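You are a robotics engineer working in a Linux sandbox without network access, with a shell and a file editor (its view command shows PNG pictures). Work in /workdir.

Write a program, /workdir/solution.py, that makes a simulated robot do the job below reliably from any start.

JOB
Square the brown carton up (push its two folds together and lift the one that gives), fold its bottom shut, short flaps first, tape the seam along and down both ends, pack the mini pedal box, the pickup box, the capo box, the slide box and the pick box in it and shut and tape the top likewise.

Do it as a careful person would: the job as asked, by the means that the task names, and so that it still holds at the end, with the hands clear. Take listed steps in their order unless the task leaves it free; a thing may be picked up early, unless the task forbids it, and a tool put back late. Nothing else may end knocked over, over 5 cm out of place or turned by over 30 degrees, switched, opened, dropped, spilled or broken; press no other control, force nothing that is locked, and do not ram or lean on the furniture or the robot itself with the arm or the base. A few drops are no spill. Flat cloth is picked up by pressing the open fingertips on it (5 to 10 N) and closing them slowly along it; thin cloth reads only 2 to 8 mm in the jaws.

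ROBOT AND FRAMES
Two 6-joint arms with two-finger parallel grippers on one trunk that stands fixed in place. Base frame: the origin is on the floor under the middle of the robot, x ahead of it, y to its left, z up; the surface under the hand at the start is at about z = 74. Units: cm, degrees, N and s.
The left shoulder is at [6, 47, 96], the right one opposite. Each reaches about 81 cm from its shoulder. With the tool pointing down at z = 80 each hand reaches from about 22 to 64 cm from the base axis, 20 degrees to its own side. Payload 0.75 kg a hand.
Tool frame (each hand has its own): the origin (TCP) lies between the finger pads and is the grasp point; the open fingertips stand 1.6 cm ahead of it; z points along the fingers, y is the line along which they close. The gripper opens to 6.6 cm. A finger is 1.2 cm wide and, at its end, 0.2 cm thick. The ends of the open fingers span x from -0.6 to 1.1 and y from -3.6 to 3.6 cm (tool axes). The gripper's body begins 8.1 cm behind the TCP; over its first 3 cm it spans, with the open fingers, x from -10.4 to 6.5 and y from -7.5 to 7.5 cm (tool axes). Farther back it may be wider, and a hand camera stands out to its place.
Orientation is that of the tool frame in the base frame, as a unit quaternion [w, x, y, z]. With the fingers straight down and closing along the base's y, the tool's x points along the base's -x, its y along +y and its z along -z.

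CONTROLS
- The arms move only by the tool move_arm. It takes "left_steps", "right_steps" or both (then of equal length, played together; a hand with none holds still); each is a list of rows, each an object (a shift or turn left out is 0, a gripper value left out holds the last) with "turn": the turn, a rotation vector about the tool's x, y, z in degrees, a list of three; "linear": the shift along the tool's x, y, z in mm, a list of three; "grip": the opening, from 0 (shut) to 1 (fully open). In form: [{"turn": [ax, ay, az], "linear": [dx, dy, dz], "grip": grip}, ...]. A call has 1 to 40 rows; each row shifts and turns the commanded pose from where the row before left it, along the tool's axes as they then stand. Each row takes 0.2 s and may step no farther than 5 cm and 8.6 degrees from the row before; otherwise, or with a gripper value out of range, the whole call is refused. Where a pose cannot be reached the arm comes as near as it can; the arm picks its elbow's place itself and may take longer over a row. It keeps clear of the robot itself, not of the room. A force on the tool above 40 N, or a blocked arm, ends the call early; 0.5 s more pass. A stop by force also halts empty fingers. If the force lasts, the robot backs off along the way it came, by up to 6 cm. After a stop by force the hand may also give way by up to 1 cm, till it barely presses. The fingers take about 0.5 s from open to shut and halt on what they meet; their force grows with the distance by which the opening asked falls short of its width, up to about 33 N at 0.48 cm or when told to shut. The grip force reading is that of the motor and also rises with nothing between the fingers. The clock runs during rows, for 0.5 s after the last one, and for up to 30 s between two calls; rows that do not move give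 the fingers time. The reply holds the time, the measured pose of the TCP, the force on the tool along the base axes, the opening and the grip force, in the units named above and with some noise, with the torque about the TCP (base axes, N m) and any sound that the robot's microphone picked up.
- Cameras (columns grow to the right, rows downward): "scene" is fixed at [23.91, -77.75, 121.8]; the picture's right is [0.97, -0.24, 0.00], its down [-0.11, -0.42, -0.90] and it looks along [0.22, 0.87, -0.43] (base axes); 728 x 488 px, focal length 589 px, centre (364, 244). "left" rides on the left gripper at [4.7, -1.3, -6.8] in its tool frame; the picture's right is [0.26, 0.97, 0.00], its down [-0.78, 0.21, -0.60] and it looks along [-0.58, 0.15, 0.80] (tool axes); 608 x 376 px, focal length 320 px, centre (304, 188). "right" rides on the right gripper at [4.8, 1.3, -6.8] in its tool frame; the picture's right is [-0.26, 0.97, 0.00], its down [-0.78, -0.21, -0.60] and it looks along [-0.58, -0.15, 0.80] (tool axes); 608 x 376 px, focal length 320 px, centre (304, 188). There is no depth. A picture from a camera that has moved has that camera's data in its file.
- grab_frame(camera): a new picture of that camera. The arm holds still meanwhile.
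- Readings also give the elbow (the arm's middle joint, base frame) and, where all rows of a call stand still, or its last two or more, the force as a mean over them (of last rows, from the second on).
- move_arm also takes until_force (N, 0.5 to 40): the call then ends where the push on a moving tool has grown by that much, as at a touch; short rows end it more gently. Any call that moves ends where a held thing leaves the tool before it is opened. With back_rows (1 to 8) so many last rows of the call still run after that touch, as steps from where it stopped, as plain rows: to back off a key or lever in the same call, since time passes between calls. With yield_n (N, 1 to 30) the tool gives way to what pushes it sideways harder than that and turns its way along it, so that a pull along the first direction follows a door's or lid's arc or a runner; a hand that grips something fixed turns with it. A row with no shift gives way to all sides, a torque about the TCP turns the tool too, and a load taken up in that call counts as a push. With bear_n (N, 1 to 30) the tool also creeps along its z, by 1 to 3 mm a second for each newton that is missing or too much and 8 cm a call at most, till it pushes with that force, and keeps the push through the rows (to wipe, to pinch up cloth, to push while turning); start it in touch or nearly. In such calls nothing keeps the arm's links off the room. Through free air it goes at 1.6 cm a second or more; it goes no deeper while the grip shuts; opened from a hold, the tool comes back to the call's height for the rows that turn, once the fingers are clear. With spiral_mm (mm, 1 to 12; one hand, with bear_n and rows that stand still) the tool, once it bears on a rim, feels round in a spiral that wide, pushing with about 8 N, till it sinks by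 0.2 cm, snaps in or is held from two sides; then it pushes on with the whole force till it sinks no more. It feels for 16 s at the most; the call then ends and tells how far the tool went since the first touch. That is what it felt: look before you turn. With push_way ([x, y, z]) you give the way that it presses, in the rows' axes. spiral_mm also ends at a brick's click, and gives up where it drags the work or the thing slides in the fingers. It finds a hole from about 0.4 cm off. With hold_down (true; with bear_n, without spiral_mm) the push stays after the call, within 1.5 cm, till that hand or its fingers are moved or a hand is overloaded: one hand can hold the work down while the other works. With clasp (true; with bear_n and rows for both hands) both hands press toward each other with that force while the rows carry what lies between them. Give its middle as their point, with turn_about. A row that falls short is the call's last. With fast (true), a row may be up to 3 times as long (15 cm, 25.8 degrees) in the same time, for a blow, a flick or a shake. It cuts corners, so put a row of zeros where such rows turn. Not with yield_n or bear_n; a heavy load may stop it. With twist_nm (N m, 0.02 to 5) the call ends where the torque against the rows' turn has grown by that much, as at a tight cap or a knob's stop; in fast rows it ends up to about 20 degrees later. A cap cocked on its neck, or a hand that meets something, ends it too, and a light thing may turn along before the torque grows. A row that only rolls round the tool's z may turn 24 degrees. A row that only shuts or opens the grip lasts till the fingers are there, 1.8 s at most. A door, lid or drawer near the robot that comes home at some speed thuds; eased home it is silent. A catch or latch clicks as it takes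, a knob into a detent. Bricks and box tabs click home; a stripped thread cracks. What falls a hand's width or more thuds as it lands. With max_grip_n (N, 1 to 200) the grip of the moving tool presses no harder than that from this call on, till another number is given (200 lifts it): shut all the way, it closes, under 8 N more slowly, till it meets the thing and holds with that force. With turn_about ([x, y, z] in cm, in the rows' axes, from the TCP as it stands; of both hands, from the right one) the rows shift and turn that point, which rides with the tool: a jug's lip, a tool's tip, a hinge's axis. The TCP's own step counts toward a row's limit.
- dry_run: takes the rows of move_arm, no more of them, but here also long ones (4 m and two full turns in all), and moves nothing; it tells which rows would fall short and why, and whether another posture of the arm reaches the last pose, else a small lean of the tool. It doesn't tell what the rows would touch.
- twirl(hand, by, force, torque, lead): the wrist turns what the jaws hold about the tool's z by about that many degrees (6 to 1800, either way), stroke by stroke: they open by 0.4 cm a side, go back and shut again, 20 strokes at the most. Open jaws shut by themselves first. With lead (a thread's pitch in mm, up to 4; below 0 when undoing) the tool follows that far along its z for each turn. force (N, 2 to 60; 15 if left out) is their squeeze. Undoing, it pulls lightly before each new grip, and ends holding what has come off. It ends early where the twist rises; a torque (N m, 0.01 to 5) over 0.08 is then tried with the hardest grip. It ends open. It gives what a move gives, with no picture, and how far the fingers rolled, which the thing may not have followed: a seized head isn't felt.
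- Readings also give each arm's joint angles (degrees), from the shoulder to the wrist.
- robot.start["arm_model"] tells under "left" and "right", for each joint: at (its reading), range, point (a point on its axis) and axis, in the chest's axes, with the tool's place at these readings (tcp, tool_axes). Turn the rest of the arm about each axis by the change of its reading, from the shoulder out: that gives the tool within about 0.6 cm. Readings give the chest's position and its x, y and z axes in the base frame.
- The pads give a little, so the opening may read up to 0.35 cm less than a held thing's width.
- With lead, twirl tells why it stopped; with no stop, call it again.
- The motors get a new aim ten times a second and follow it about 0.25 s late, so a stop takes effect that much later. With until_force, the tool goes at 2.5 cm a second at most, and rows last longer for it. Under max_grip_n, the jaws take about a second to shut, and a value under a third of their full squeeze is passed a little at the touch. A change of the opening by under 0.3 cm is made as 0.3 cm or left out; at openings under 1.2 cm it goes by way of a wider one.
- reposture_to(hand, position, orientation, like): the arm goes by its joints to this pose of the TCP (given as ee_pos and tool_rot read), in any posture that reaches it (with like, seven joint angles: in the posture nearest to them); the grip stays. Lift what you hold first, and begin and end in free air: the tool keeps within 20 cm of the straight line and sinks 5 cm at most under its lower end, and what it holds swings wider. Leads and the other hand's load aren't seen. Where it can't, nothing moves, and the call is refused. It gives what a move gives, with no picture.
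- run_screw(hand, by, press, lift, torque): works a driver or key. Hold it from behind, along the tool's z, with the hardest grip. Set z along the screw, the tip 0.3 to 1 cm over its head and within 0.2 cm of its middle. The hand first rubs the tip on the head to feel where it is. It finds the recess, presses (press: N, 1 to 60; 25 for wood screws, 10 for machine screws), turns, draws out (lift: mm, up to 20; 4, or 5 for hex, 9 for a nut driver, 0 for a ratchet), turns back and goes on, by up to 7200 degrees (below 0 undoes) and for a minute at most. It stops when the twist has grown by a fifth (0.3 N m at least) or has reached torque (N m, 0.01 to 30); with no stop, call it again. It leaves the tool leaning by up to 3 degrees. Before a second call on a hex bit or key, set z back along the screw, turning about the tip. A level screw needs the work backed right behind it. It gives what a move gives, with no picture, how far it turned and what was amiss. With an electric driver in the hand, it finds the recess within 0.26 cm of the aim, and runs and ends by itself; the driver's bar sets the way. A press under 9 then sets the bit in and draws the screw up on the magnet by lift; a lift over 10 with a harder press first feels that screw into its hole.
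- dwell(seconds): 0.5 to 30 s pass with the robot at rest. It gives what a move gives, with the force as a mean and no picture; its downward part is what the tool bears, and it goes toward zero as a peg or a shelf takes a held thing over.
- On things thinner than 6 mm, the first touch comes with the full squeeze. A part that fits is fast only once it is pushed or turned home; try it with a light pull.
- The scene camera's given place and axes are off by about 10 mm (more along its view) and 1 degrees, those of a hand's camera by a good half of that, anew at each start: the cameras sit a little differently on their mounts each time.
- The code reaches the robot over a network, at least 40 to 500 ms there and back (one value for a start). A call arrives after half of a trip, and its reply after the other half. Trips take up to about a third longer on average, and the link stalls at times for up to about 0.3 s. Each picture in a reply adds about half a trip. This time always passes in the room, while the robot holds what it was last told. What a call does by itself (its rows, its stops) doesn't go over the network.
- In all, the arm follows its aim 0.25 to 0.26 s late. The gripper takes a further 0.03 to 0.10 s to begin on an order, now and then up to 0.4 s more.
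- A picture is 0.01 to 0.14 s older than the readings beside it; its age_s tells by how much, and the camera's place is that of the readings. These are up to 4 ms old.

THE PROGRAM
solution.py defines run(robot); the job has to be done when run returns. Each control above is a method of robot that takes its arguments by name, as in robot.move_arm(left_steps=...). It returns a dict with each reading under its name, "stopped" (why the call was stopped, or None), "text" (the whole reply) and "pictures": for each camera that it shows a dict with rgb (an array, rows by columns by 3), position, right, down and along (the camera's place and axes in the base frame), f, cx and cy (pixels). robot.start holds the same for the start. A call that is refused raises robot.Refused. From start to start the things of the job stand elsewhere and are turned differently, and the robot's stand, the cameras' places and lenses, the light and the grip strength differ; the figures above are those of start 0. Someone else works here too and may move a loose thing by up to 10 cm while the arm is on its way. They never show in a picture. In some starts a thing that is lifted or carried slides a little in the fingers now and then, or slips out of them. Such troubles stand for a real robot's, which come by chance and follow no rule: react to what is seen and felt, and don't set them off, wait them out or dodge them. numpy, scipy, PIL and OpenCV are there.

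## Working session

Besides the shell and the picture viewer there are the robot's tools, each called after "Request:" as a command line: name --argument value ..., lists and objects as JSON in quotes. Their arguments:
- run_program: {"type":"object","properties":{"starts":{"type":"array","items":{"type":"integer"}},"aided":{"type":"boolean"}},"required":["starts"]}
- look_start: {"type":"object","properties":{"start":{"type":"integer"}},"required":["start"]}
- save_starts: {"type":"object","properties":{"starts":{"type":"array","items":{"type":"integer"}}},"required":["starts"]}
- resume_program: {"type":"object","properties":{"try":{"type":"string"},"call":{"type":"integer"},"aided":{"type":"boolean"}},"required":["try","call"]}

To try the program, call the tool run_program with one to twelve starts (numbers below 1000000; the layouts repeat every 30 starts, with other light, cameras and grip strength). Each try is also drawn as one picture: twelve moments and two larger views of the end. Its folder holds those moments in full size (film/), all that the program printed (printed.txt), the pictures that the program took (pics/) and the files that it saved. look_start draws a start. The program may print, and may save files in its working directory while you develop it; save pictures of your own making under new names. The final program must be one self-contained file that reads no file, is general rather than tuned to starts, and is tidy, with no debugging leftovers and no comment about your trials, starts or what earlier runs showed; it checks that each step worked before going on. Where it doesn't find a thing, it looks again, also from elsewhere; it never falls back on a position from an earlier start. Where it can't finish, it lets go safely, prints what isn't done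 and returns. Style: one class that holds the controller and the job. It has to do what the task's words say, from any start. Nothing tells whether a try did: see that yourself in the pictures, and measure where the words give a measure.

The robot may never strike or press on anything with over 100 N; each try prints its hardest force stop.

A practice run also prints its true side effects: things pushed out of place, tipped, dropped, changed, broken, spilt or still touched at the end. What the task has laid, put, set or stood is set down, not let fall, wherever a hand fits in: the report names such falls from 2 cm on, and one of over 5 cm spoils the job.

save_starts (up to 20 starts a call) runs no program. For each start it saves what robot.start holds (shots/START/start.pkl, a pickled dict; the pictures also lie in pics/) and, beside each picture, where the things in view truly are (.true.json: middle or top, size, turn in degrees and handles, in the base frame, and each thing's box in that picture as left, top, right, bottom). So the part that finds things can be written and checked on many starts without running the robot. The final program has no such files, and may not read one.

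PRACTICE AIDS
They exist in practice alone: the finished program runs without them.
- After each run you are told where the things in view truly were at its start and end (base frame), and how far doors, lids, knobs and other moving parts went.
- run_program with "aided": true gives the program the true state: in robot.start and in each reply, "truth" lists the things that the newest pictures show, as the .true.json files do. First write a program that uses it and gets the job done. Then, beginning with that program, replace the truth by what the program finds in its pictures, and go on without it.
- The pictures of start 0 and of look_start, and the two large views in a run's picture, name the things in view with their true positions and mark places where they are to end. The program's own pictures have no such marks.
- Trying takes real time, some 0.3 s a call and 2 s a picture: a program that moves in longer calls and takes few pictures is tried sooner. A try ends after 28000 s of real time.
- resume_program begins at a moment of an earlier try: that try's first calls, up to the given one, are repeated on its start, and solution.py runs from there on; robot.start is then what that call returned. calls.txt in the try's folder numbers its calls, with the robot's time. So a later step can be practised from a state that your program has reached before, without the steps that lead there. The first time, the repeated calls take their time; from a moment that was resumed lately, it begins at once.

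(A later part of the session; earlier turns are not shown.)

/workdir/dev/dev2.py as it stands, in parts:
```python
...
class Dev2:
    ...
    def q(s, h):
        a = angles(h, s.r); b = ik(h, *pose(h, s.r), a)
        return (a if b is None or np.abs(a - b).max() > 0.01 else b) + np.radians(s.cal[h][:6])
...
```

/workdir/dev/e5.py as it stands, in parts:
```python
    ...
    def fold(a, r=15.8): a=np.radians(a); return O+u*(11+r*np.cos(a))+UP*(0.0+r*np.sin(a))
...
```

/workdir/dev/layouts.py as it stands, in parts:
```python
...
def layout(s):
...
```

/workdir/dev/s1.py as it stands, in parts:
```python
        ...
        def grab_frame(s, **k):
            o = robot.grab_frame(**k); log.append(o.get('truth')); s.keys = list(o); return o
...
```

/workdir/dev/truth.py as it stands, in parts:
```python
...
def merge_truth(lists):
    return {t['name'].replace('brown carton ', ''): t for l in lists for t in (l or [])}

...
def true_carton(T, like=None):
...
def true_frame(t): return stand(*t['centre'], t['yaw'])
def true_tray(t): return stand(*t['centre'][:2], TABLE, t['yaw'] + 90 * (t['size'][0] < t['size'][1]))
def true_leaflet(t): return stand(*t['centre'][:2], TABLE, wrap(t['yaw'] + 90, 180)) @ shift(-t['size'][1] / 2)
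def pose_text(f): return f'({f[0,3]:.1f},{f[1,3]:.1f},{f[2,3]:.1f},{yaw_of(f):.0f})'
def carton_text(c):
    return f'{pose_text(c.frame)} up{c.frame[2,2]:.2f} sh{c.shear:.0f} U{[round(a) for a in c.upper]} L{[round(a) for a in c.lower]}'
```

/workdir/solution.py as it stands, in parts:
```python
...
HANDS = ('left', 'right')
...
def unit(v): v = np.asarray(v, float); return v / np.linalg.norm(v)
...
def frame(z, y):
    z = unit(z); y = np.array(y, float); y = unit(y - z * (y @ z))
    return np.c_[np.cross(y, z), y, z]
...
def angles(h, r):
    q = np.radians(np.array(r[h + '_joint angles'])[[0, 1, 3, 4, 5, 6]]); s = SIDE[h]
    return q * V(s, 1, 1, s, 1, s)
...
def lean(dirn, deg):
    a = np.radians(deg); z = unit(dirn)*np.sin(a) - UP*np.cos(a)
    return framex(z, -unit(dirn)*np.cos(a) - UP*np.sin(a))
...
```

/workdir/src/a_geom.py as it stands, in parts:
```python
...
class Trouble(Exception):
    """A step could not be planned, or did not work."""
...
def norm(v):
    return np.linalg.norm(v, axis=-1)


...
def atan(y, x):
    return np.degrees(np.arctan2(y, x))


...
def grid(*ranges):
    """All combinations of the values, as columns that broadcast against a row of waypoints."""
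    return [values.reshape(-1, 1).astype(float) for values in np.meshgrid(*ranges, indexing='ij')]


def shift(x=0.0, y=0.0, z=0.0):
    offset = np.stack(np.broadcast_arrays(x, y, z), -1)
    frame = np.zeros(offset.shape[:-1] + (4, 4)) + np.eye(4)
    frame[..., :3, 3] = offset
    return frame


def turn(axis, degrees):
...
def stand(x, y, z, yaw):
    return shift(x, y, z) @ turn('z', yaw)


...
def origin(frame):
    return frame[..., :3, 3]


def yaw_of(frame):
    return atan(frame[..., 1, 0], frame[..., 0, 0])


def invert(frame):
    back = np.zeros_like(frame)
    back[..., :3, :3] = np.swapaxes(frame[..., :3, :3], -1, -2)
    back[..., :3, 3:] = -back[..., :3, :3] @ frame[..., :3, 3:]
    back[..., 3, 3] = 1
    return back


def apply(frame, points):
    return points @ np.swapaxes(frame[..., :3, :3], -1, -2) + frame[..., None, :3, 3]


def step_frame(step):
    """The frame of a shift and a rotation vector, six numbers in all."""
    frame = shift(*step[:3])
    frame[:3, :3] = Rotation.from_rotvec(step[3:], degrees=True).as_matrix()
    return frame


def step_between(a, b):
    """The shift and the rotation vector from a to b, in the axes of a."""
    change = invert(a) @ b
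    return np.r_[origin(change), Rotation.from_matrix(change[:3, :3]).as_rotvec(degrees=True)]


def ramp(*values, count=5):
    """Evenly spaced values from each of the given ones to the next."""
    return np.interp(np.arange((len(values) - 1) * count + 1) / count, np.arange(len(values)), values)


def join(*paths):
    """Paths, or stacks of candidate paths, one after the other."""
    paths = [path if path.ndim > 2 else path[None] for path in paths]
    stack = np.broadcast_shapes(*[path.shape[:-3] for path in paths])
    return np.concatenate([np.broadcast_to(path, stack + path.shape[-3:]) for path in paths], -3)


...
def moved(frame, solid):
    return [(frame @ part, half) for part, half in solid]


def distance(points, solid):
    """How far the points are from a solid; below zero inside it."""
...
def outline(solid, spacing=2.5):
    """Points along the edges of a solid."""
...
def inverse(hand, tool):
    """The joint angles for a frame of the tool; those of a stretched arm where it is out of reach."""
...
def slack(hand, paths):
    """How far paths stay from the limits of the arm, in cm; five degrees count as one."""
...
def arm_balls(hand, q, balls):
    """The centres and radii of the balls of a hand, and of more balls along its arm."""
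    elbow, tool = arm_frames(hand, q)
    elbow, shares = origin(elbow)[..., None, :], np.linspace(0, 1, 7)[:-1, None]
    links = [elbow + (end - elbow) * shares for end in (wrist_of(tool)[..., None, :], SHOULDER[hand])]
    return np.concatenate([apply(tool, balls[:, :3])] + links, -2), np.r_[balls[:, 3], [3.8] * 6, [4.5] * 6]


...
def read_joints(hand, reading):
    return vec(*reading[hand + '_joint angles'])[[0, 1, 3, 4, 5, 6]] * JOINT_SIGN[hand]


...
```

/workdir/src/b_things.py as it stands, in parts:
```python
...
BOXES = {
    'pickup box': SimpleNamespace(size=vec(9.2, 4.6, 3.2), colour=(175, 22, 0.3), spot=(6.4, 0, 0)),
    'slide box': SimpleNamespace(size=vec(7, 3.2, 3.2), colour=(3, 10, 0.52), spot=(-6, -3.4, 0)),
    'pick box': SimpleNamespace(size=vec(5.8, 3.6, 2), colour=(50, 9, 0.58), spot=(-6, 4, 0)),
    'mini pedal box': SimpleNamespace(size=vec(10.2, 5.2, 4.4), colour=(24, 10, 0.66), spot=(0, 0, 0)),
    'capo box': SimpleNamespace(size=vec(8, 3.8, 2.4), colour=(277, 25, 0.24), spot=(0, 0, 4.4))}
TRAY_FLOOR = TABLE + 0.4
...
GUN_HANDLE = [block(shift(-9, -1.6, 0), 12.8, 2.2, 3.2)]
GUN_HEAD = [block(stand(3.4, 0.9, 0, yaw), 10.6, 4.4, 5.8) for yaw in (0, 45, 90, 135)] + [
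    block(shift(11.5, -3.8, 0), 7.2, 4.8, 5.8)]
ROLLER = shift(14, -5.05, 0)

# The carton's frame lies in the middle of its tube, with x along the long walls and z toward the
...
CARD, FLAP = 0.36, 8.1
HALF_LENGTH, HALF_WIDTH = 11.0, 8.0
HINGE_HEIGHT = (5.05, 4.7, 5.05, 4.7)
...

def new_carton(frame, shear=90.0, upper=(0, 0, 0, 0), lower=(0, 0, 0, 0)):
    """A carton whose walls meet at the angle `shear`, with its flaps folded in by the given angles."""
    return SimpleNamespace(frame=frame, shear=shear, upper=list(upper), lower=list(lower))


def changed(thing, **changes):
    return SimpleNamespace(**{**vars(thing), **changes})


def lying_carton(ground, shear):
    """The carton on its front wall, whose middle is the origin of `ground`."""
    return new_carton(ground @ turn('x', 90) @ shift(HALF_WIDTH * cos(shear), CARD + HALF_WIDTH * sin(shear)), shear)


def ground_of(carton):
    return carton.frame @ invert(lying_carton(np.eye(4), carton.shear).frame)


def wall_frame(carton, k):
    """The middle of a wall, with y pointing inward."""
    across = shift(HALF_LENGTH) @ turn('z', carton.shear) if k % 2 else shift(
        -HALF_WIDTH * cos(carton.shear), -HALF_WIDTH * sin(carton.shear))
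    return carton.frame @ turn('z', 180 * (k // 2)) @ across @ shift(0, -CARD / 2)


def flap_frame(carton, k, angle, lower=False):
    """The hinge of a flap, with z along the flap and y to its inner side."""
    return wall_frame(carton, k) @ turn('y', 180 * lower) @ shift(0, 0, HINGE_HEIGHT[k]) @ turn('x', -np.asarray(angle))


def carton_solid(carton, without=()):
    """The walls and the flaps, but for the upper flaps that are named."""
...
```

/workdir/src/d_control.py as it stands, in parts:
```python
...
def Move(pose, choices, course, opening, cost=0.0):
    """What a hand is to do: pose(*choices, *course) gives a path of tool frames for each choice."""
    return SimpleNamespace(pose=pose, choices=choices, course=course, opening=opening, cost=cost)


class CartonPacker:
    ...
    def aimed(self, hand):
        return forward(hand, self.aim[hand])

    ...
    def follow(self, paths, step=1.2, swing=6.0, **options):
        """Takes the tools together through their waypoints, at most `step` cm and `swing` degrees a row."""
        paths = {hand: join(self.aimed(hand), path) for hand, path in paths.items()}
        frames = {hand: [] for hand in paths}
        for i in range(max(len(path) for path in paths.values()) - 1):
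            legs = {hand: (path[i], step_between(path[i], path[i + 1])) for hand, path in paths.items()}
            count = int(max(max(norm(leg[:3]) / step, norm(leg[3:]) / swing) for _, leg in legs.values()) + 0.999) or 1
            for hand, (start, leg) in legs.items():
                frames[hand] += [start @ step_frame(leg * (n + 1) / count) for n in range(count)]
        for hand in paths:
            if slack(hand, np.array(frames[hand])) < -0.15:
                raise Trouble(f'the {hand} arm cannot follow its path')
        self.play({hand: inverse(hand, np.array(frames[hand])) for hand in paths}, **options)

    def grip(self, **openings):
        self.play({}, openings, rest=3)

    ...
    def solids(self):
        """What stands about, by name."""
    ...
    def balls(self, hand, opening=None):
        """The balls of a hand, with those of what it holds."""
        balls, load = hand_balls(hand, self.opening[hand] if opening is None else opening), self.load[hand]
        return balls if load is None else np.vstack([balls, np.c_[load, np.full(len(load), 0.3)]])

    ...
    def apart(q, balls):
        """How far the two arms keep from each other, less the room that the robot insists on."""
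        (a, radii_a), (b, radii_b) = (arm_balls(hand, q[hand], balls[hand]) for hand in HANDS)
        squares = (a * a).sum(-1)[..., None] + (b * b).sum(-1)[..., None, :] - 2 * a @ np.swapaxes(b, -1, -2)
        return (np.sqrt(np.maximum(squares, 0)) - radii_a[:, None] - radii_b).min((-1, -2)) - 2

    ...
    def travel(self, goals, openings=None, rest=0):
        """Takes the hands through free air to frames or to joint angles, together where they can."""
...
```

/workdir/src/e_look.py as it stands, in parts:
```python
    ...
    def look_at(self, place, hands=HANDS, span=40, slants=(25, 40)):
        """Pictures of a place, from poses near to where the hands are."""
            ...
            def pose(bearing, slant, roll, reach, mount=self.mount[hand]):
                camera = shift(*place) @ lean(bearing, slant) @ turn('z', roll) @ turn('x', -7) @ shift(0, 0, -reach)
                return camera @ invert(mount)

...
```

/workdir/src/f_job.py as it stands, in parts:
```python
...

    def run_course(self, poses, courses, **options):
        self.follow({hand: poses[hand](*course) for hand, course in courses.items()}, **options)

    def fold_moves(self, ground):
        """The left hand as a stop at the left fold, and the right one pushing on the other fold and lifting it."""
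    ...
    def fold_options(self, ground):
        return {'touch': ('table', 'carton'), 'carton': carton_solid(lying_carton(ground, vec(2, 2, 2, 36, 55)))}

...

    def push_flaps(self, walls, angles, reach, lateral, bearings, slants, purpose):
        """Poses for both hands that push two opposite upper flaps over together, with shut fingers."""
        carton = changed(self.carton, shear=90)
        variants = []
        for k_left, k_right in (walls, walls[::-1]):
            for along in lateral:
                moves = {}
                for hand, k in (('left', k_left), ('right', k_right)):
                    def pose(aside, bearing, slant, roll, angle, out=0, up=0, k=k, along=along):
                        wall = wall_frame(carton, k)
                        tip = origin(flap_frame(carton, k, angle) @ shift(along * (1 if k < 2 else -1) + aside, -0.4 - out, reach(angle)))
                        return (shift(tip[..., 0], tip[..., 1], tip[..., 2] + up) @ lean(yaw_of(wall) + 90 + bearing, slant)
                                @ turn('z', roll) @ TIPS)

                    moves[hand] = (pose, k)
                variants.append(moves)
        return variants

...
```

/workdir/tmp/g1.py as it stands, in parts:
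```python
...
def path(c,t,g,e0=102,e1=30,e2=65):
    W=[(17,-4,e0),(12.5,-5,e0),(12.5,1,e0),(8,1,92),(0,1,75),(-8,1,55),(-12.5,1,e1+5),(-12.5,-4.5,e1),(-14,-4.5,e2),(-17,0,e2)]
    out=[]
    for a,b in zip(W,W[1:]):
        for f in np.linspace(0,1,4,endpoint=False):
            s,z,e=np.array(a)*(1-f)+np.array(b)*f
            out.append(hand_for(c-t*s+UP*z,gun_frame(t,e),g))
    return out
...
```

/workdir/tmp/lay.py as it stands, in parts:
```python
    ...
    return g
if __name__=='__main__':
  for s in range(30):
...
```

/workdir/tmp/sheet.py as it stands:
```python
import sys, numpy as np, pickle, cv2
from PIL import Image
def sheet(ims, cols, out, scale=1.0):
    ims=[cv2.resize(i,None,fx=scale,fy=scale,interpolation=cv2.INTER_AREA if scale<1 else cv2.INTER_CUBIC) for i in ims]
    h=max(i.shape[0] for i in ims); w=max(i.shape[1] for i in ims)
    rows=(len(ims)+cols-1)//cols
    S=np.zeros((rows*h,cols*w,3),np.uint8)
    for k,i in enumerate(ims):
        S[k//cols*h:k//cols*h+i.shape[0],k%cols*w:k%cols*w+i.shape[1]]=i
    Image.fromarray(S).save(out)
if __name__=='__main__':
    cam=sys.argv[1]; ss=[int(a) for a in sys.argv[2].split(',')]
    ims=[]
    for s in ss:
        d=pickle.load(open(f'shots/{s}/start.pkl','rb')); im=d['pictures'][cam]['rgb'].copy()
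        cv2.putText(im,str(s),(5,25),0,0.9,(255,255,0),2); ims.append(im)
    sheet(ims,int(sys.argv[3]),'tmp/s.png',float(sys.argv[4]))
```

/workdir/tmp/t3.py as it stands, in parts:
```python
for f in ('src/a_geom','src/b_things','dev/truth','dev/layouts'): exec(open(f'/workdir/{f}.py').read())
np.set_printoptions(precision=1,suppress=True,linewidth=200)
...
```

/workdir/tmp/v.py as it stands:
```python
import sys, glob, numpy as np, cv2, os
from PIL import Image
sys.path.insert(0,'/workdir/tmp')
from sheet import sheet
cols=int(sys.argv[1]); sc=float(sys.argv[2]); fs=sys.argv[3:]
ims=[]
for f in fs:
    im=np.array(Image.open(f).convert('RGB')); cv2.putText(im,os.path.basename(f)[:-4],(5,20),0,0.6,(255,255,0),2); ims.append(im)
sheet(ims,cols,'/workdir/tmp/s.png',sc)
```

View /workdir/runs/038_start0/film.png

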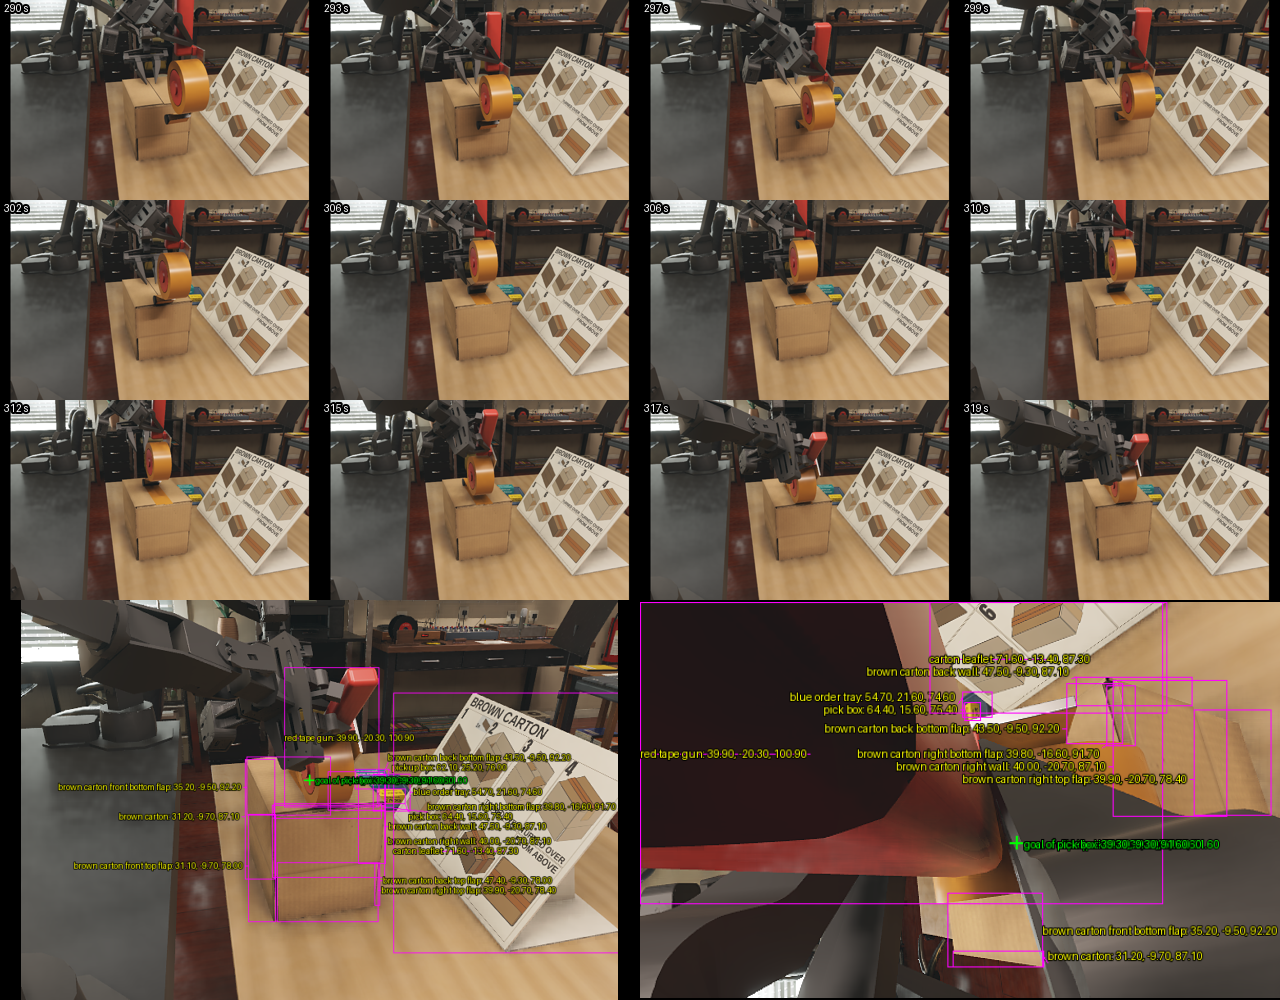

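```bash
cd /workdir; python3 - <<'E'
p='/workdir/src/f_job.py'; s=open(p).read()
s=s[:s.index("    def push_flaps(")]
s=s.replace('''    def run_course(self, poses, courses, **options):
        self.follow({hand: poses[hand](*course) for hand, course in courses.items()}, **options)

''','')
s+='''    def both(self, poses, *course):
        return {hand: pose(*course) for hand, pose in poses.items()}

    def begin(self, poses, opening, *course):
        """Takes the hands through free air to a point of their course."""
        self.travel({hand: pose(*course)[0] for hand, pose in poses.items()}, dict.fromkeys(poses, opening))

    def flap_tip(self, k, angle, along, reach, out, up):
        """A level frame by the outer face of an upper flap, with x toward the middle of the carton."""
        carton = changed(self.carton, shear=90)
        tip = origin(flap_frame(carton, k, angle) @ shift(along, -0.4 - out, reach))
        return stand(tip[..., 0], tip[..., 1], tip[..., 2] + up, yaw_of(wall_frame(carton, k)) + 90)

    def with_flaps(self, walls, angles):
        """The carton's solid as two of its upper flaps go through the angles."""
        return carton_solid(changed(self.carton, upper=[angles if k in walls else a for k, a in enumerate(self.carton.upper)]))

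    def fold_short_flaps(self):
        """Pushes both short flaps in together, and so far down that they come to rest about level."""
        first = min(self.carton.upper[1::2])

        def push(k, tilt, slant, more, roll, angle, out=0, up=0):
            tip = self.flap_tip(k, angle, 0, np.interp(angle, (60, 120, 150), (6, 4.5, 3.3)), out, up)
            return tip @ turn('x', tilt) @ lean(0, slant + more * np.interp(angle, (90, 135), (1, 0))) @ turn('z', roll) @ TIPS

        tilt, slant, more, roll = choices = grid((-18, -9, 0, 9, 18), (3, 8, 13, 17, 22), (0, 18), (-90, 0, 90, 180))
        # Leaning farther, the finger's tapered side would meet the crease.
        cost = 9 * (slant > np.select([roll == 0, roll == 180], [22, 17], 13)) + np.abs(tilt) / 40 + slant / 60
        course = vec(first, first, first, 50, 95, 142), vec(3, 3, 0, 0, 0, 0), vec(6, 0, 0, 0, 0, 0)
        moves = {hand: Move(partial(push, k), choices, course, 0, cost) for hand, k in zip(HANDS, (3, 1))}
        poses = self.plan('fold the short flaps', moves, touch=('carton',), carton=self.with_flaps((1, 3), course[0]))
        self.begin(poses, 0, first, 3, 6)
        self.follow(self.both(poses, first, vec(3, 0)), step=1.5)
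        self.follow(self.both(poses, ramp(first, 165, count=18)), step=1)
        self.wait(10)
        self.note('shorts')
        self.follow(self.both(poses, ramp(165, 60, count=7)), step=1.5)
        self.follow(self.both(poses, 60, 2, 6), step=2.5, free=True)
        self.carton = changed(self.carton, shear=90, upper=[self.carton.upper[0], 85, self.carton.upper[2], 85])

    def fold_long_flaps(self):
        """Pushes both long flaps down together, and holds them till their creases have set."""
        first = min(self.carton.upper[::2])

        def push(k, along, bearing, slant, roll, angle, out=0, up=0):
            return self.flap_tip(k, angle, along * (1 - k), 6.3, out, up) @ lean(bearing, slant) @ turn('z', roll) @ TIPS

        bearing, slant, _ = choices = grid(range(-100, 101, 20), (20, 32, 44, 54), (-90, 0, 90, 180))
        course = vec(first, first, first, 45, 90), vec(2, 2, 0, 0, 0), vec(6, 0, 0, 0, 0)
        variants = [{hand: Move(partial(push, k, along), choices, course, 0, abs(along) / 10 + np.abs(bearing) / 300)
                     for hand, k in zip(HANDS, (2, 0))} for along in (0, -4)]
        poses = self.plan('fold the long flaps', *variants, touch=('carton',), carton=self.with_flaps((0, 2), course[0]))
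        self.begin(poses, 0, first, 2, 6)
        self.follow(self.both(poses, first, vec(2, 0)), step=1.5)
        self.follow(self.both(poses, ramp(first, 35, count=7)), step=0.8, rest=12)
        self.note('half')
        self.follow(self.both(poses, ramp(35, 106, count=8)), step=1)
        self.wait(10)
        self.note('longs')
        self.follow(self.both(poses, ramp(106, 35)), step=1.5)
        self.follow(self.both(poses, 35, 2, 5), step=2.5, free=True)
        self.carton = changed(self.carton, upper=[53, self.carton.upper[1], 53, self.carton.upper[3]])

    # ------------------------------------------------------------ the tape gun

    def handle_move(self, gun):
        """The right hand's way to the gun's handle, and on with it till the gun hangs against the hand."""
        def take(slant, share, back=0, up=0):
            tilted = gun @ shift(15.2, 0, -2.9) @ turn('y', 40 * share) @ shift(-15.2, 0, 2.9)
            return shift(0, 0, up) @ tilted @ gun_grip(slant + (GUN_DROOP - slant) * share) @ shift(0, 0, -back)

        slant, = choices = grid((0, 8, 16, 24))
        return Move(take, choices, (vec(0, 0, 0.5, 1, 1), vec(8, 0, 0, 0, 0), vec(0, 0, 0, 0, 8)), 5.4, -slant / 60)

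    def grasp_gun(self, *guns):
        """Takes the gun by its handle, in a way that also suits the further places given."""
        moves = [self.handle_move(gun) for gun in (self.gun, *guns)]
        move = Move(lambda *values: join(*[move.pose(*values) for move in moves]), moves[0].choices, moves[0].course, 5.4,
                    moves[0].cost)
        take = self.plan('take the tape gun', {'right': move}, skip=('gun', 'handle'), touch=('table',))['right']
        slant = take.args[0]
        take = partial(moves[0].pose, slant)
        self.travel({'right': take(0, 8)[0]}, {'right': 5.4})
        self.follow({'right': take(0)}, step=1.5, rest=1)
        self.grip(right=0)
        self.note('handle', self.width('right'), slant)
        if not 1.7 < self.width('right') < 2.6:
            raise Trouble('the handle is not between the fingers')
        return slant

    def drag_gun(self, goal):
        slant = self.grasp_gun(goal)
        take = partial(self.handle_move(goal).pose, slant)
        self.follow({'right': take(0)}, rest=1)
        self.grip(right=5.4)
        self.gun = goal
        self.follow({'right': take(0, 8)}, step=2.5, free=True)

    def lift_gun(self):
        take = partial(self.handle_move(self.gun).pose, self.grasp_gun())
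        self.follow({'right': join(take(ramp(0, 1, count=8)), take(1, 0, 8))}, step=1.5, rest=2, free=True)
        self.gun = None
        self.hold_gun(gun_grip(GUN_DROOP))

    def hold_gun(self, grip):
        self.gun_in_hand = invert(grip)
        self.load['right'] = outline(moved(self.gun_in_hand, GUN_HEAD + GUN_HANDLE), 5)

    def lay_gun_down(self, goal):
        """Sets the gun's head on the table, and lowers the handle, which turns in the fingers."""
        load, self.load['right'] = self.load['right'], None
        try:
            take = self.plan('lay the tape gun down', {'right': self.handle_move(goal)}, touch=('table',))['right']
        finally:
            self.load['right'] = load
        self.travel({'right': take(1, 0, 8)[0]})
        self.follow({'right': take(ramp(1, 0, count=8))}, step=1, rest=2)
        self.note('laid')
        self.load['right'], self.gun = None, goal
        self.grip(right=5.4)
        self.follow({'right': take(0, 8)}, step=2, free=True)

    def gun_tools(self, along, above, pitch, aside=0):
        """The right tool's frames that bring the roller to places over the seam, from the closed flaps' face."""
        roller = self.carton.frame @ shift(along, aside, HINGE_HEIGHT[0] + CARD / 2 + above) @ turn('y', pitch) @ turn('x', 90)
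        return roller @ invert(ROLLER) @ invert(self.gun_in_hand)

    def tape_seam(self):
        """Tapes up one end, along the seam and down the other end, while the left hand holds the carton."""
        top, end = self.carton.frame @ shift(0, 0, HINGE_HEIGHT[0] + CARD / 2), HALF_LENGTH + CARD + ROLLER_RADIUS
        shut = carton_solid(changed(self.carton, upper=[90] * 4))

        def hold(along, aside, bearing, slant, roll, up, back=0):
            return top @ shift(along, aside, up) @ lean(bearing, slant) @ shift(0, 0, -back) @ turn('z', roll) @ TIPS

        def roll_along(*course):
            return Move(lambda _, *course: self.gun_tools(*course)[None], grid((0,)), course, 2.2)

        choices = grid((-7, -5, -3), (0,), (-30, -15, 0, 15), (25, 35, 45, 55), (0, 180))
        first = {'left': Move(hold, choices, (vec(8, 4, 0, 0, 0, 7), vec(0, 0, 0, 0, 0, 8)), 5.9,
                              np.abs(choices[0] + 3) / 8 + np.abs(choices[2]) / 40),
                 'right': roll_along(vec(20, 20, end + 1, end + 1, 5, 5), vec(0, 0, -5, 2, 2, 2), vec(*[100] * 4, 92, 92))}
        choices = grid((-4, 0, 4), (6.5,), range(-130, 1, 15), (35, 45, 55), (0, 90, 180, 270))
        second = {'left': Move(hold, choices, (vec(4, 0, 0, 0, 0, 0), vec(6, 0, 0, 0, 0, 0)), 0, np.abs(choices[0]) / 8),
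                  'right': roll_along(vec(5, 5, -4, -end, -end - 1, -end - 5), vec(2, 2, 2, 2, -4.5, 0), vec(92, 92, 65, 35, 30, 65))}
        hold, brace = (self.plan(purpose, moves, touch=('carton',), carton=shut)['left']
                       for purpose, moves in (('hold the flaps shut', first), ('hold the carton', second)))

        def roll(*points, step=0.8):
            course = [ramp(*values, count=3) for values in zip(*points)]
            self.follow({'right': self.gun_tools(*course)}, step=step, swing=4)
            self.note('roll', points[-1])

        self.travel({'left': hold(8)[0], 'right': self.gun_tools(20, 0, 100)}, {'left': 5.9})
        self.follow({'left': hold(4)}, step=1)
        self.follow({'left': hold(0.3)}, step=0.7, openings={'left': 2.9})
        self.follow({'left': hold(-2.2)}, step=0.7, rest=1)
        self.carton = changed(self.carton, upper=[90] * 4)
        self.note('held')
        roll((end + 3, -5.5, 102), (end, -5.5, 102), step=1.5)
        roll((end - 3.4, -5.5, 102), (end - 3.4, -0.3, 102))
        roll((end - 2.2, 0.5, 102), (end - 1.8, 0.7, 100), (5, 0.6, 92))
        self.follow({'left': hold(vec(2, 7), vec(0, 8))}, step=1.5, free=True)
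        self.travel({'left': brace(4, 6)[0]}, {'left': 0})
        self.follow({'left': brace(vec(3, -1.5))}, step=1, rest=1)
        roll((5, 0.6, 92), (-4, 0.6, 65), (-end + 1.2, 0.6, 38))
        roll((-end + 0.4, 0.2, 35), (-end + 0.4, -0.8, 33), (-end + 1.5, -1, 32), (-end + 1.5, -5.5, 30))
        self.cut(roll, end)
        self.follow({'left': brace(vec(2, 4), vec(0, 6))}, step=2, free=True)

    def cut(self, roll, end):
        roll((-end + 1, -5.5, 30), (-end - 1.5, -5, 50), (-end - 2.5, -4.5, 65))
        roll((-end - 2.5, -4.5, 65), (-end - 5, 0, 65))
        roll((-end - 5, 0, 65), (-end - 6, 6, 65))

    # ------------------------------------------------------------ the job

    def make_room(self):
        """Drags the gun aside if it leaves the right hand no room at its fold."""
        ground, gun = ground_of(self.carton), self.gun
        for away in np.arange(0, 10, 1.5):
            self.gun = shift(*ground[:3, 0] * away) @ gun
            if self.weigh({'right': self.fold_moves(ground)['right']}, skip=('tray',), **self.fold_options(ground)).room > 1:
                break
        goal, self.gun = self.gun, gun
        if away:
            self.drag_gun(goal)

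    def steps(self):
        look = self.look_at_carton
        return [('calibrate', self.calibrate), ('room', self.make_room), ('open', self.open_folds), ('crease', self.crease_walls),
                ('look1', look), ('stand', self.stand_up), ('look2', look), ('short', self.fold_short_flaps), ('look3', look),
                ('long', self.fold_long_flaps), ('lookgun', self.look_at_gun), ('gun', self.lift_gun), ('inhand', self.look_at_held_gun), ('look4', lambda: self.see_carton(self.look_at(origin(self.carton.frame), ('left',)))),
                ('tape', self.tape_seam), ('down', lambda: self.lay_gun_down(self.gun_home)), ('look5', look)]
'''
open(p,'w').write(s)
p='/workdir/src/b_things.py'; s=open(p).read()
s=s.replace("ROLLER = shift(14, -5.05, 0)\n","""ROLLER, ROLLER_RADIUS = shift(14, -5.05, 0), 1.2
# Lifted by its handle, the gun turns in the fingers till the handle meets the hand.
GUN_DROOP = 59
""")
s=s.replace("def new_carton(","""def gun_grip(slant):
    \"\"\"The tool's frame on the gun's handle.\"\"\"
    return shift(-5, -1.6, 0.3) @ lean(0, slant) @ turn('z', 180)


def new_carton(""")
open(p,'w').write(s)
p='/workdir/src/e_look.py'; s=open(p).read()
s+='''
    def look_at_gun(self):
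        self.see_gun(self.look_at(origin(self.gun), ('right',), span=32, slants=(10, 25)))

    def look_at_held_gun(self):
        """Shows the gun to the left camera, to find how it sits in the fingers."""
        def show(x, y, bearing, pitch):
            return stand(x, y, 112, bearing) @ turn('y', pitch) @ turn('x', 90) @ invert(self.gun_in_hand)

        choices = grid((34, 42), (-22, -32), (-60, -40, -20), (70, 90))
        show = self.plan('show the tape gun', {'right': Move(show, choices, (), 2.2)})['right']
        self.travel({'right': show()[0]}, rest=1)
        middle = origin(self.tool('right') @ self.gun_in_hand @ shift(5))
        self.see_held_gun(self.look_at(middle, ('left',), span=34, slants=(55, 70)))
'''
open(p,'w').write(s)
E
cat > dev/harness.py <<'E'

# ---------------------------------------------------------------- practice only: harness
import os, pickle, glob, json, time, traceback
np.set_printoptions(precision=1, suppress=True, linewidth=200)
START = int(os.getcwd().split('start')[-1]) if 'start' in os.getcwd() else 0

class Spy:
    def __init__(s, robot): s.robot = robot; s.start = robot.start; s.Refused = robot.Refused; s.n = 0; s.truth = []; s.heard = []; s.log = []; s.time = 0
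    def __getattr__(s, name):
        def call(**k):
            o = getattr(s.robot, name)(**k); s.n += 1; s.time = o.get('time_s', s.time)
            if name == 'grab_frame': s.truth.append(o.get('truth'))
            s.heard += [l[7:] for l in o.get('text', '').split('\n') if l.startswith('heard')]
            if o.get('stopped'): print('  STOP', s.n, o['stopped'][:150])
            return o
        return call

class Dev(CartonPacker):
    NOTES = ()
    def picture(s, hand):
        shot = super().picture(hand); shot.call = s.robot.n; shot.truth = s.robot.truth[-1]; shot.step = s.step
        shot.state = {k: getattr(s, k, None) for k in ('carton', 'gun', 'gun_in_hand')}; shot.state['boxes'] = dict(s.boxes)
        shot.state['q'] = {h: s.joints(h) for h in HANDS}; shot.state['width'] = {h: s.width(h) for h in HANDS}
        s.robot.log.append(shot); return shot
    def truth_of(s, shots, scene=True):
        L = [x.truth for x in shots]
        if scene: s.robot.grab_frame(camera='scene'); L = [s.robot.truth[-1]] + L
        return merge_truth(L)
    def note(s, *a):
        if s.NOTES != 'all' and a[0] not in s.NOTES and s.step not in s.NOTES: return
        T = s.truth_of([]); c = true_carton(T, s.carton)
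        err = {h: (origin(s.tool(h)) - origin(s.aimed(h))).round(1).tolist() for h in HANDS}
        print('  ', s.robot.n, *[np.round(x, 2) if not isinstance(x, str) else x for x in a], 'e', *err.values(), 'F', *[[round(x) for x in s.reading[h + '_wrist_force']] for h in HANDS],
              c and carton_text(c), *s.robot.heard); s.robot.heard = []
    def see_table(s, shots, points):
        s.robot.grab_frame(camera='scene')
        T = merge_truth([s.robot.start.get('truth')] + s.robot.truth); json.dump([list(T0) for T0 in s.robot.truth if T0], open('survey_truth.json', 'w'))
        w = layout(START % 30)
        s.carton = true_carton(T); g = ground_of(s.carton); s.carton = lying_carton(stand(g[0, 3], g[1, 3], TABLE, yaw_of(g)), 2)
        s.boxes = {k: true_frame(T[k]) for k in BOXES}; s.tray = true_tray(T['blue order tray']) if 'blue order tray' in T else w.tray
        s.leaflet = true_leaflet(T['carton leaflet']) if 'carton leaflet' in T else w.leaflet; s.table = w.table
        s.gun = true_frame(T['red tape gun']) if 'red tape gun' in T else w.gun
        if 'red tape gun' not in T: s.look_at_gun()
        s.gun_home = s.gun; s.points = points
        tops = [(p[2] - TRAY_FLOOR - BOXES[k].size[2]) for k, f in s.boxes.items() for p in points if (np.abs(apply(invert(f), p[None])[0, :2]) < BOXES[k].size[:2] / 2 - .4).all()]
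        print('   pts', len(points), 'top err %.2f' % np.median(tops), 'ground', pose_text(g), 'gun', pose_text(s.gun), 'rel', pose_text(invert(g) @ s.gun))
    def see_carton(s, shots):
        c = true_carton(s.truth_of(shots), s.carton); print('   carton', carton_text(c))
        if abs(c.frame[2, 2]) > .9: c.frame = stand(*origin(c.frame), yaw_of(c.frame))
        s.carton = c
    def see_gun(s, shots): s.gun = true_frame(s.truth_of(shots, False)['red tape gun'])
    def true_grip(s, t):
        tool = s.tool('right'); c = vec(*t['centre']); w = tool[:3, :3].T @ (c - t['handles'][0])
        gy = vec(0, np.sign(w[1]), 0); gx = unit(w * vec(1, 0, 1)); G = shift(*c); G[:3, :3] = tool[:3, :3] @ np.c_[gx, gy, np.cross(gx, gy)]
        return invert(G) @ tool
    def see_held_gun(s, shots):
        g = s.true_grip(s.truth_of(shots)['red tape gun']); print('   grip', origin(g), 'phi %.1f' % atan(g[0, 2], -g[2, 2]), s.width('right')); s.hold_gun(g)

def practise(robot, cls, until=None):
    spy = Spy(robot); j = cls(spy) if robot.start['time_s'] == 0 else cls.__new__(cls); first = 0
    if robot.start['time_s'] > 0:
        for f in sorted(glob.glob(f'/workdir/runs/*_start{START}/ck_*.pkl'))[::-1]:
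            d = pickle.load(open(f, 'rb'))
            if abs(d['reading']['time_s'] - robot.start['time_s']) < .3 and norm(vec(*d['reading']['right_ee_pos']) - robot.start['right_ee_pos']) < .1: break
        else: raise RuntimeError('no checkpoint')
        spy.n, name = d.pop('call'), d.pop('next'); j.__dict__.update(d); j.robot = spy; first = [n for n, _ in j.steps()].index(name); print('resumed', f)
    try:
        marks = []
        for i, (name, step) in enumerate(j.steps()):
            if i < first: continue
            if i > first and not name.startswith('look'):
                j.wait(.5); d = {k: v for k, v in j.__dict__.items() if k != 'robot'}; d['reading'] = {k: v for k, v in j.reading.items() if k not in ('pictures', 'truth')}
                pickle.dump({**d, 'call': spy.n, 'next': name}, open(f'ck_{name}.pkl', 'wb')); marks.append(f'{name}:{spy.n}@{spy.time:.0f}')
            j.step = name; step()
            if name == until: break
    except Trouble as e: print('TROUBLE in', j.step, e, traceback.extract_tb(e.__traceback__)[1:][-3:][0].lineno)
    finally:
        print(*marks, 'end %.0f' % spy.time)
        for x in spy.log: x.rgb = None
        pickle.dump(spy.log, open('shots.pkl', 'wb'))
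E
cat > dev/mock.py <<'E'
import sys
for f in ('src/a_geom','src/b_things','src/c_vision'): exec(compile(open(f'/workdir/{f}.py').read(),f,'exec'))
import glob
exec(compile(''.join(open(f).read() for f in sorted(glob.glob('/workdir/src/[d-y]_*.py'))),'cls','exec'))
for f in ('dev/truth','dev/layouts'): exec(compile(open(f'/workdir/{f}.py').read(),f,'exec'))
import time, traceback
np.set_printoptions(precision=1, suppress=True, linewidth=200)
class Fake:
    Refused = RuntimeError
    def __init__(s, n):
        s.start = pickle.load(open(f'/workdir/shots/{n}/start.pkl', 'rb')); s.time = 0
class Mock(CartonPacker):
    """no physics: the hands are where they are aimed"""
    def joints(s, hand): return s.aim[hand] if hasattr(s, 'aim') else read_joints(hand, s.reading)
    def play(s, tracks, openings=None, rest=0, free=False):
        s.opening.update(openings or {}); s.robot.time += .2 * (max([len(t) for t in tracks.values()], default=0) + rest) + .8
        for h, t in tracks.items(): s.aim[h] = t[-1]
    def wait(s, t): s.robot.time += t
    def width(s, hand): return s.fake_width
    def picture(s, hand): return None
    def note(s, *a):
        s.fake_width = {'pinch': .3, 'handle': 2.1}.get(a[0], a[1] if a[0] == 'box' else 0)
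    def see_carton(s, shots): pass
    see_gun = see_held_gun = see_carton
    def weigh(s, moves, **o):
        b = super().weigh(moves, **o); s.last.append(b); return b
    def plan(s, purpose, *v, **o):
        s.last = []
        try: return super().plan(purpose, *v, **o)
        finally:
            b = max(s.last, key=lambda x: x.score)
            if purpose != 'look': s.rooms.append(f'{s.step}:{b.room:.1f}' + (str([[round(float(np.ravel(a)[0]), 1) for a in p.args if not callable(a)] for p in b.poses.values()]).replace(' ', '').replace('.0', '') if s.verbose else ''))
def trial(n, verbose=False, until=None, cls=Mock):
    j = cls(Fake(n)); w = layout(n); j.rooms = []; j.last = []; j.verbose = verbose; t0 = time.time()
    for k in ('carton', 'gun', 'tray', 'leaflet', 'table', 'boxes'): setattr(j, k, getattr(w, k))
    j.gun_home = j.gun; j.aim = {h: vec(*q) for h, q in zip(HANDS, SURVEY[-1])}; end = 'ok'
    try:
        for name, step in j.steps()[1:]:
            j.step = name; step()
            if name == 'stand': j.rooms.append(pose_text(j.carton.frame))
            if name == until: break
    except Trouble as e: end = f'TROUBLE {j.step}: {e} {[x.lineno for x in traceback.extract_tb(e.__traceback__)][1:]}'
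    print(n, end, f'{j.robot.time:.0f}s cpu{time.time() - t0:.0f}', *j.rooms, flush=True); return j
if __name__ == '__main__':
    a = sys.argv[1:]; v = '-v' in a; until = [x[2:] for x in a if x.startswith('u=')]
    for n in [int(x) for x in a if x.isdigit()] or range(30): trial(n, v, until[0] if until else None)
E
cat > dv.sh <<'E'
#!/bin/bash
# ./dv.sh dev/xNN.py : practice build
cd /workdir; cat src/[a-y]_*.py dev/truth.py dev/layouts.py dev/harness.py "$@" > solution.py; python3 -m py_compile solution.py
E
chmod +x dv.sh; export OMP_NUM_THREADS=1; python3 dev/mock.py -v 0 10 18
```

```text
Traceback (most recent call last):
  File "/workdir/dev/mock.py", line 46, in <module>
    for n in [int(x) for x in a if x.isdigit()] or range(30): trial(n, v, until[0] if until else None)
                                                              ~~~~~^^^^^^^^^^^^^^^^^^^^^^^^^^^^^^^^^^^
  File "/workdir/dev/mock.py", line 39, in trial
    j.step = name; step()
                   ~~~~^^
  File "cls", line 680, in make_room
  File "cls", line 585, in drag_gun
  File "cls", line 579, in grasp_gun
  File "/workdir/dev/mock.py", line 19, in width
    def width(s, hand): return s.fake_width
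                               ^^^^^^^^^^^^
AttributeError: 'Mock' object has no attribute 'fake_width'
```

```bash
cd /workdir; sed -i 's/    def width(s, hand): return s.fake_width/    def width(s, hand): return {"room": 2.1, "gun": 2.1, "stand": .3}.get(s.step, 0)/' dev/mock.py; python3 - <<'E'
p='/workdir/dev/mock.py'; s=open(p).read()
s=s.replace("""    def note(s, *a):
        s.fake_width = {'pinch': .3, 'handle': 2.1}.get(a[0], a[1] if a[0] == 'box' else 0)
""","    def note(s, *a): pass\n")
open(p,'w').write(s)
E
export OMP_NUM_THREADS=1; python3 dev/mock.py -v 0 10 18
```

```text
Traceback (most recent call last):
  File "/workdir/dev/mock.py", line 45, in <module>
    for n in [int(x) for x in a if x.isdigit()] or range(30): trial(n, v, until[0] if until else None)
                                                              ~~~~~^^^^^^^^^^^^^^^^^^^^^^^^^^^^^^^^^^^
  File "/workdir/dev/mock.py", line 38, in trial
    j.step = name; step()
                   ~~~~^^
  File "cls", line 386, in open_folds
  File "cls", line 107, in follow
IndexError: index 2 is out of bounds for axis 0 with size 2
```

```bash
cd /workdir; python3 - <<'E'
p='/workdir/src/d_control.py'; s=open(p).read()
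old=s[s.index("        paths = {hand: join(self.aimed(hand), path)"):s.index("        for hand in paths:\n            if slack")]
new='''        paths = {hand: join(self.aimed(hand), path) for hand, path in paths.items()}
        stations, shares = np.linspace(0, 1, max(len(path) for path in paths.values())), []
        for start, end in zip(stations, stations[1:]):
            legs = [step_between(along(path, start), along(path, end)) for path in paths.values()]
            count = int(max(max(norm(leg[:3]) / step, norm(leg[3:]) / swing) for leg in legs) + 0.999) or 1
            shares += list(np.linspace(start, end, count + 1)[1:])
        frames = {hand: [along(path, share) for share in shares] for hand, path in paths.items()}
'''.replace('along(','part_way(')
s=s.replace(old,new); open(p,'w').write(s)
p='/workdir/src/a_geom.py'; s=open(p).read()
s=s.replace('def ramp(','''def part_way(path, share):
    """The frame at a share of the way along a path."""
    leg = min(int(share * (len(path) - 1)), len(path) - 2)
    return path[leg] @ step_frame(step_between(path[leg], path[leg + 1]) * (share * (len(path) - 1) - leg))


def ramp(''')
open(p,'w').write(s)
E
export OMP_NUM_THREADS=1; python3 dev/mock.py -v 0 10 18
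```

```text
0 TROUBLE tape: there is no room to hold the carton [639, 639, 28, 224] 185s cpu4 room:2.0[[8]] open:2.0[[0,0,18,180],[-1.5,180]] crease:1.3[[0,0,31,180],[0,0,90]] stand:2.0[[-1,3,0,-10,14,0]] (40.0,-14.0,87.1,-40) short:1.0[[3,0,13,18,-90],[1,0,3,0,90]] long:1.1[[2,0,40,54,0],[0,0,0,32,90]] gun:2.0[[8]] inhand:2.0[[34,-22,-40,90]] tape:0.5[[-3,0,0,45,0],[0]] tape:-0.1[[0,6.5,-55,45,270],[0]]
10 TROUBLE open: there is no room to push the folds together [375, 28, 224] 14s cpu0 room:0.3[[16]] open:-0.2[[0,0,18,180],[-1.5,180]]
18 TROUBLE room: there is no room to take the tape gun [680, 585, 573, 28, 224] 0s cpu0 room:-6.7[[8]]
```

```bash
cd /workdir; python3 - <<'E'
p='/workdir/dev/mock.py'; s=open(p).read()
s=s.replace("""        b = super().weigh(moves, **o); s.last.append(b); return b
""","""        b = super().weigh(moves, **o); b.moves, b.o = moves, o; s.last.append(b); return b
    def explain(s, b):
        o = dict(b.o); touch, skip = o.pop('touch', ()), o.pop('skip', ()); S = {k: v for k, v in {**s.solids(), **o}.items() if k not in skip}; out = []; Q = {}; B = {}
        for h, m in b.moves.items():
            P = b.poses[h](*m.course); P = P.reshape(-1, 4, 4); q = Q[h] = inverse(h, P); B[h] = s.balls(h, m.opening); c, r = arm_balls(h, q, B[h])
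            sl = [slack(h, P[i:i + 1]) for i in range(len(P))]; i = np.argmin(sl); L = [(sl[i], f'slack@{i}{q[i].round().astype(int).tolist()}'.replace(' ', ''))]
            for k, v in S.items():
                f = TIP_BALLS * (k in touch); d = distance(c[:, f:], v) - r[f:]; i, n = np.unravel_index(d.argmin(), d.shape); L.append((d.min(), f'{k}@{i}b{n + f}'))
            out += [f'{h[0]}:{t}={v:.1f}' for v, t in sorted(L)[:3] if v < 1]
        for h in HANDS: Q.setdefault(h, s.aim[h]); B.setdefault(h, s.balls(h))
        g = np.ravel(s.apart(Q, B)); return ' {' + ' '.join(out) + (f' apart@{g.argmin()}={g.min():.1f}' if g.min() < 1 else '') + '}'
""")
s=s.replace("if s.verbose else ''))","if s.verbose else '') + (s.explain(b) if b.room < (.6 if s.verbose else .1) else ''))")
s=s.replace("if purpose != 'look': s.rooms","if purpose != 'look' or b.room < .1: s.rooms")
open(p,'w').write(s)
E
export OMP_NUM_THREADS=1; python3 dev/mock.py -v 0 10 18; python3 - <<'E'
import json,glob
for s in (0,10,20):
    for f in glob.glob(f'/workdir/runs/041_start{s}/survey_truth.json'):
        print(s,[t for l in json.load(open(f)) for t in l if 'gun' in t['name']][:1])
E
```

```text
0 TROUBLE tape: there is no room to hold the carton [639, 639, 38, 224] 185s cpu4 room:2.0[[8]] open:2.0[[0,0,18,180],[-1.5,180]] crease:1.3[[0,0,31,180],[0,0,90]] stand:2.0[[-1,3,0,-10,14,0]] (40.0,-14.0,87.1,-40) short:1.0[[3,0,13,18,-90],[1,0,3,0,90]] long:1.1[[2,0,40,54,0],[0,0,0,32,90]] gun:2.0[[8]] inhand:2.0[[34,-22,-40,90]] tape:0.5[[-3,0,0,45,0],[0]] {r:carton@4b148=0.5} tape:-0.1[[0,6.5,-55,45,270],[0]] {r:carton@4b148=-0.1}
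10 TROUBLE open: there is no room to push the folds together [375, 38, 224] 14s cpu0 room:0.3[[16]] {r:slack@9[4,-3,113,-2,52,-173]=0.3} open:-0.2[[0,0,18,180],[-1.5,180]] {l:tray@1b5=-0.2}
18 TROUBLE room: there is no room to take the tape gun [680, 585, 573, 38, 224] 0s cpu0 room:-6.7[[8]] {r:platform@6b8=-6.7}
0 [{'name': 'red tape gun', 'centre': [43.3, -41.7, 76.9], 'size': [30.7, 12.5, 5.8], 'yaw': -13.0, 'tilt': 0, 'foot_top_z': [74.0, 79.8], 'handles': [[33.8, -41.2, 76.9]]}]
10 [{'name': 'red tape gun', 'centre': [43.1, -37.4, 76.9], 'size': [30.7, 12.5, 5.8], 'yaw': -2.0, 'tilt': 0, 'foot_top_z': [74.0, 79.8], 'handles': [[33.7, -38.7, 76.9]]}]
20 [{'name': 'red tape gun', 'centre': [43.4, -47.2, 76.9], 'size': [30.7, 12.5, 5.8], 'yaw': -1.0, 'tilt': 0, 'foot_top_z': [74.0, 79.8], 'handles': [[34.0, -48.8, 76.9]]}]
```

```bash
cd /workdir; ls runs/041_start18/pics/*right.png; python3 tmp/v.py 3 0.7 runs/041_start18/pics/000_scene.png $(ls runs/041_start18/pics/*right.png | tail -8)
```

```text
runs/041_start18/pics/000_right.png
runs/041_start18/pics/003_right.png
runs/041_start18/pics/007_right.png
runs/041_start18/pics/011_right.png
runs/041_start18/pics/015_right.png
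runs/041_start18/pics/018_right.png
runs/041_start18/pics/022_right.png
runs/041_start18/pics/026_right.png
runs/041_start18/pics/029_right.png
```

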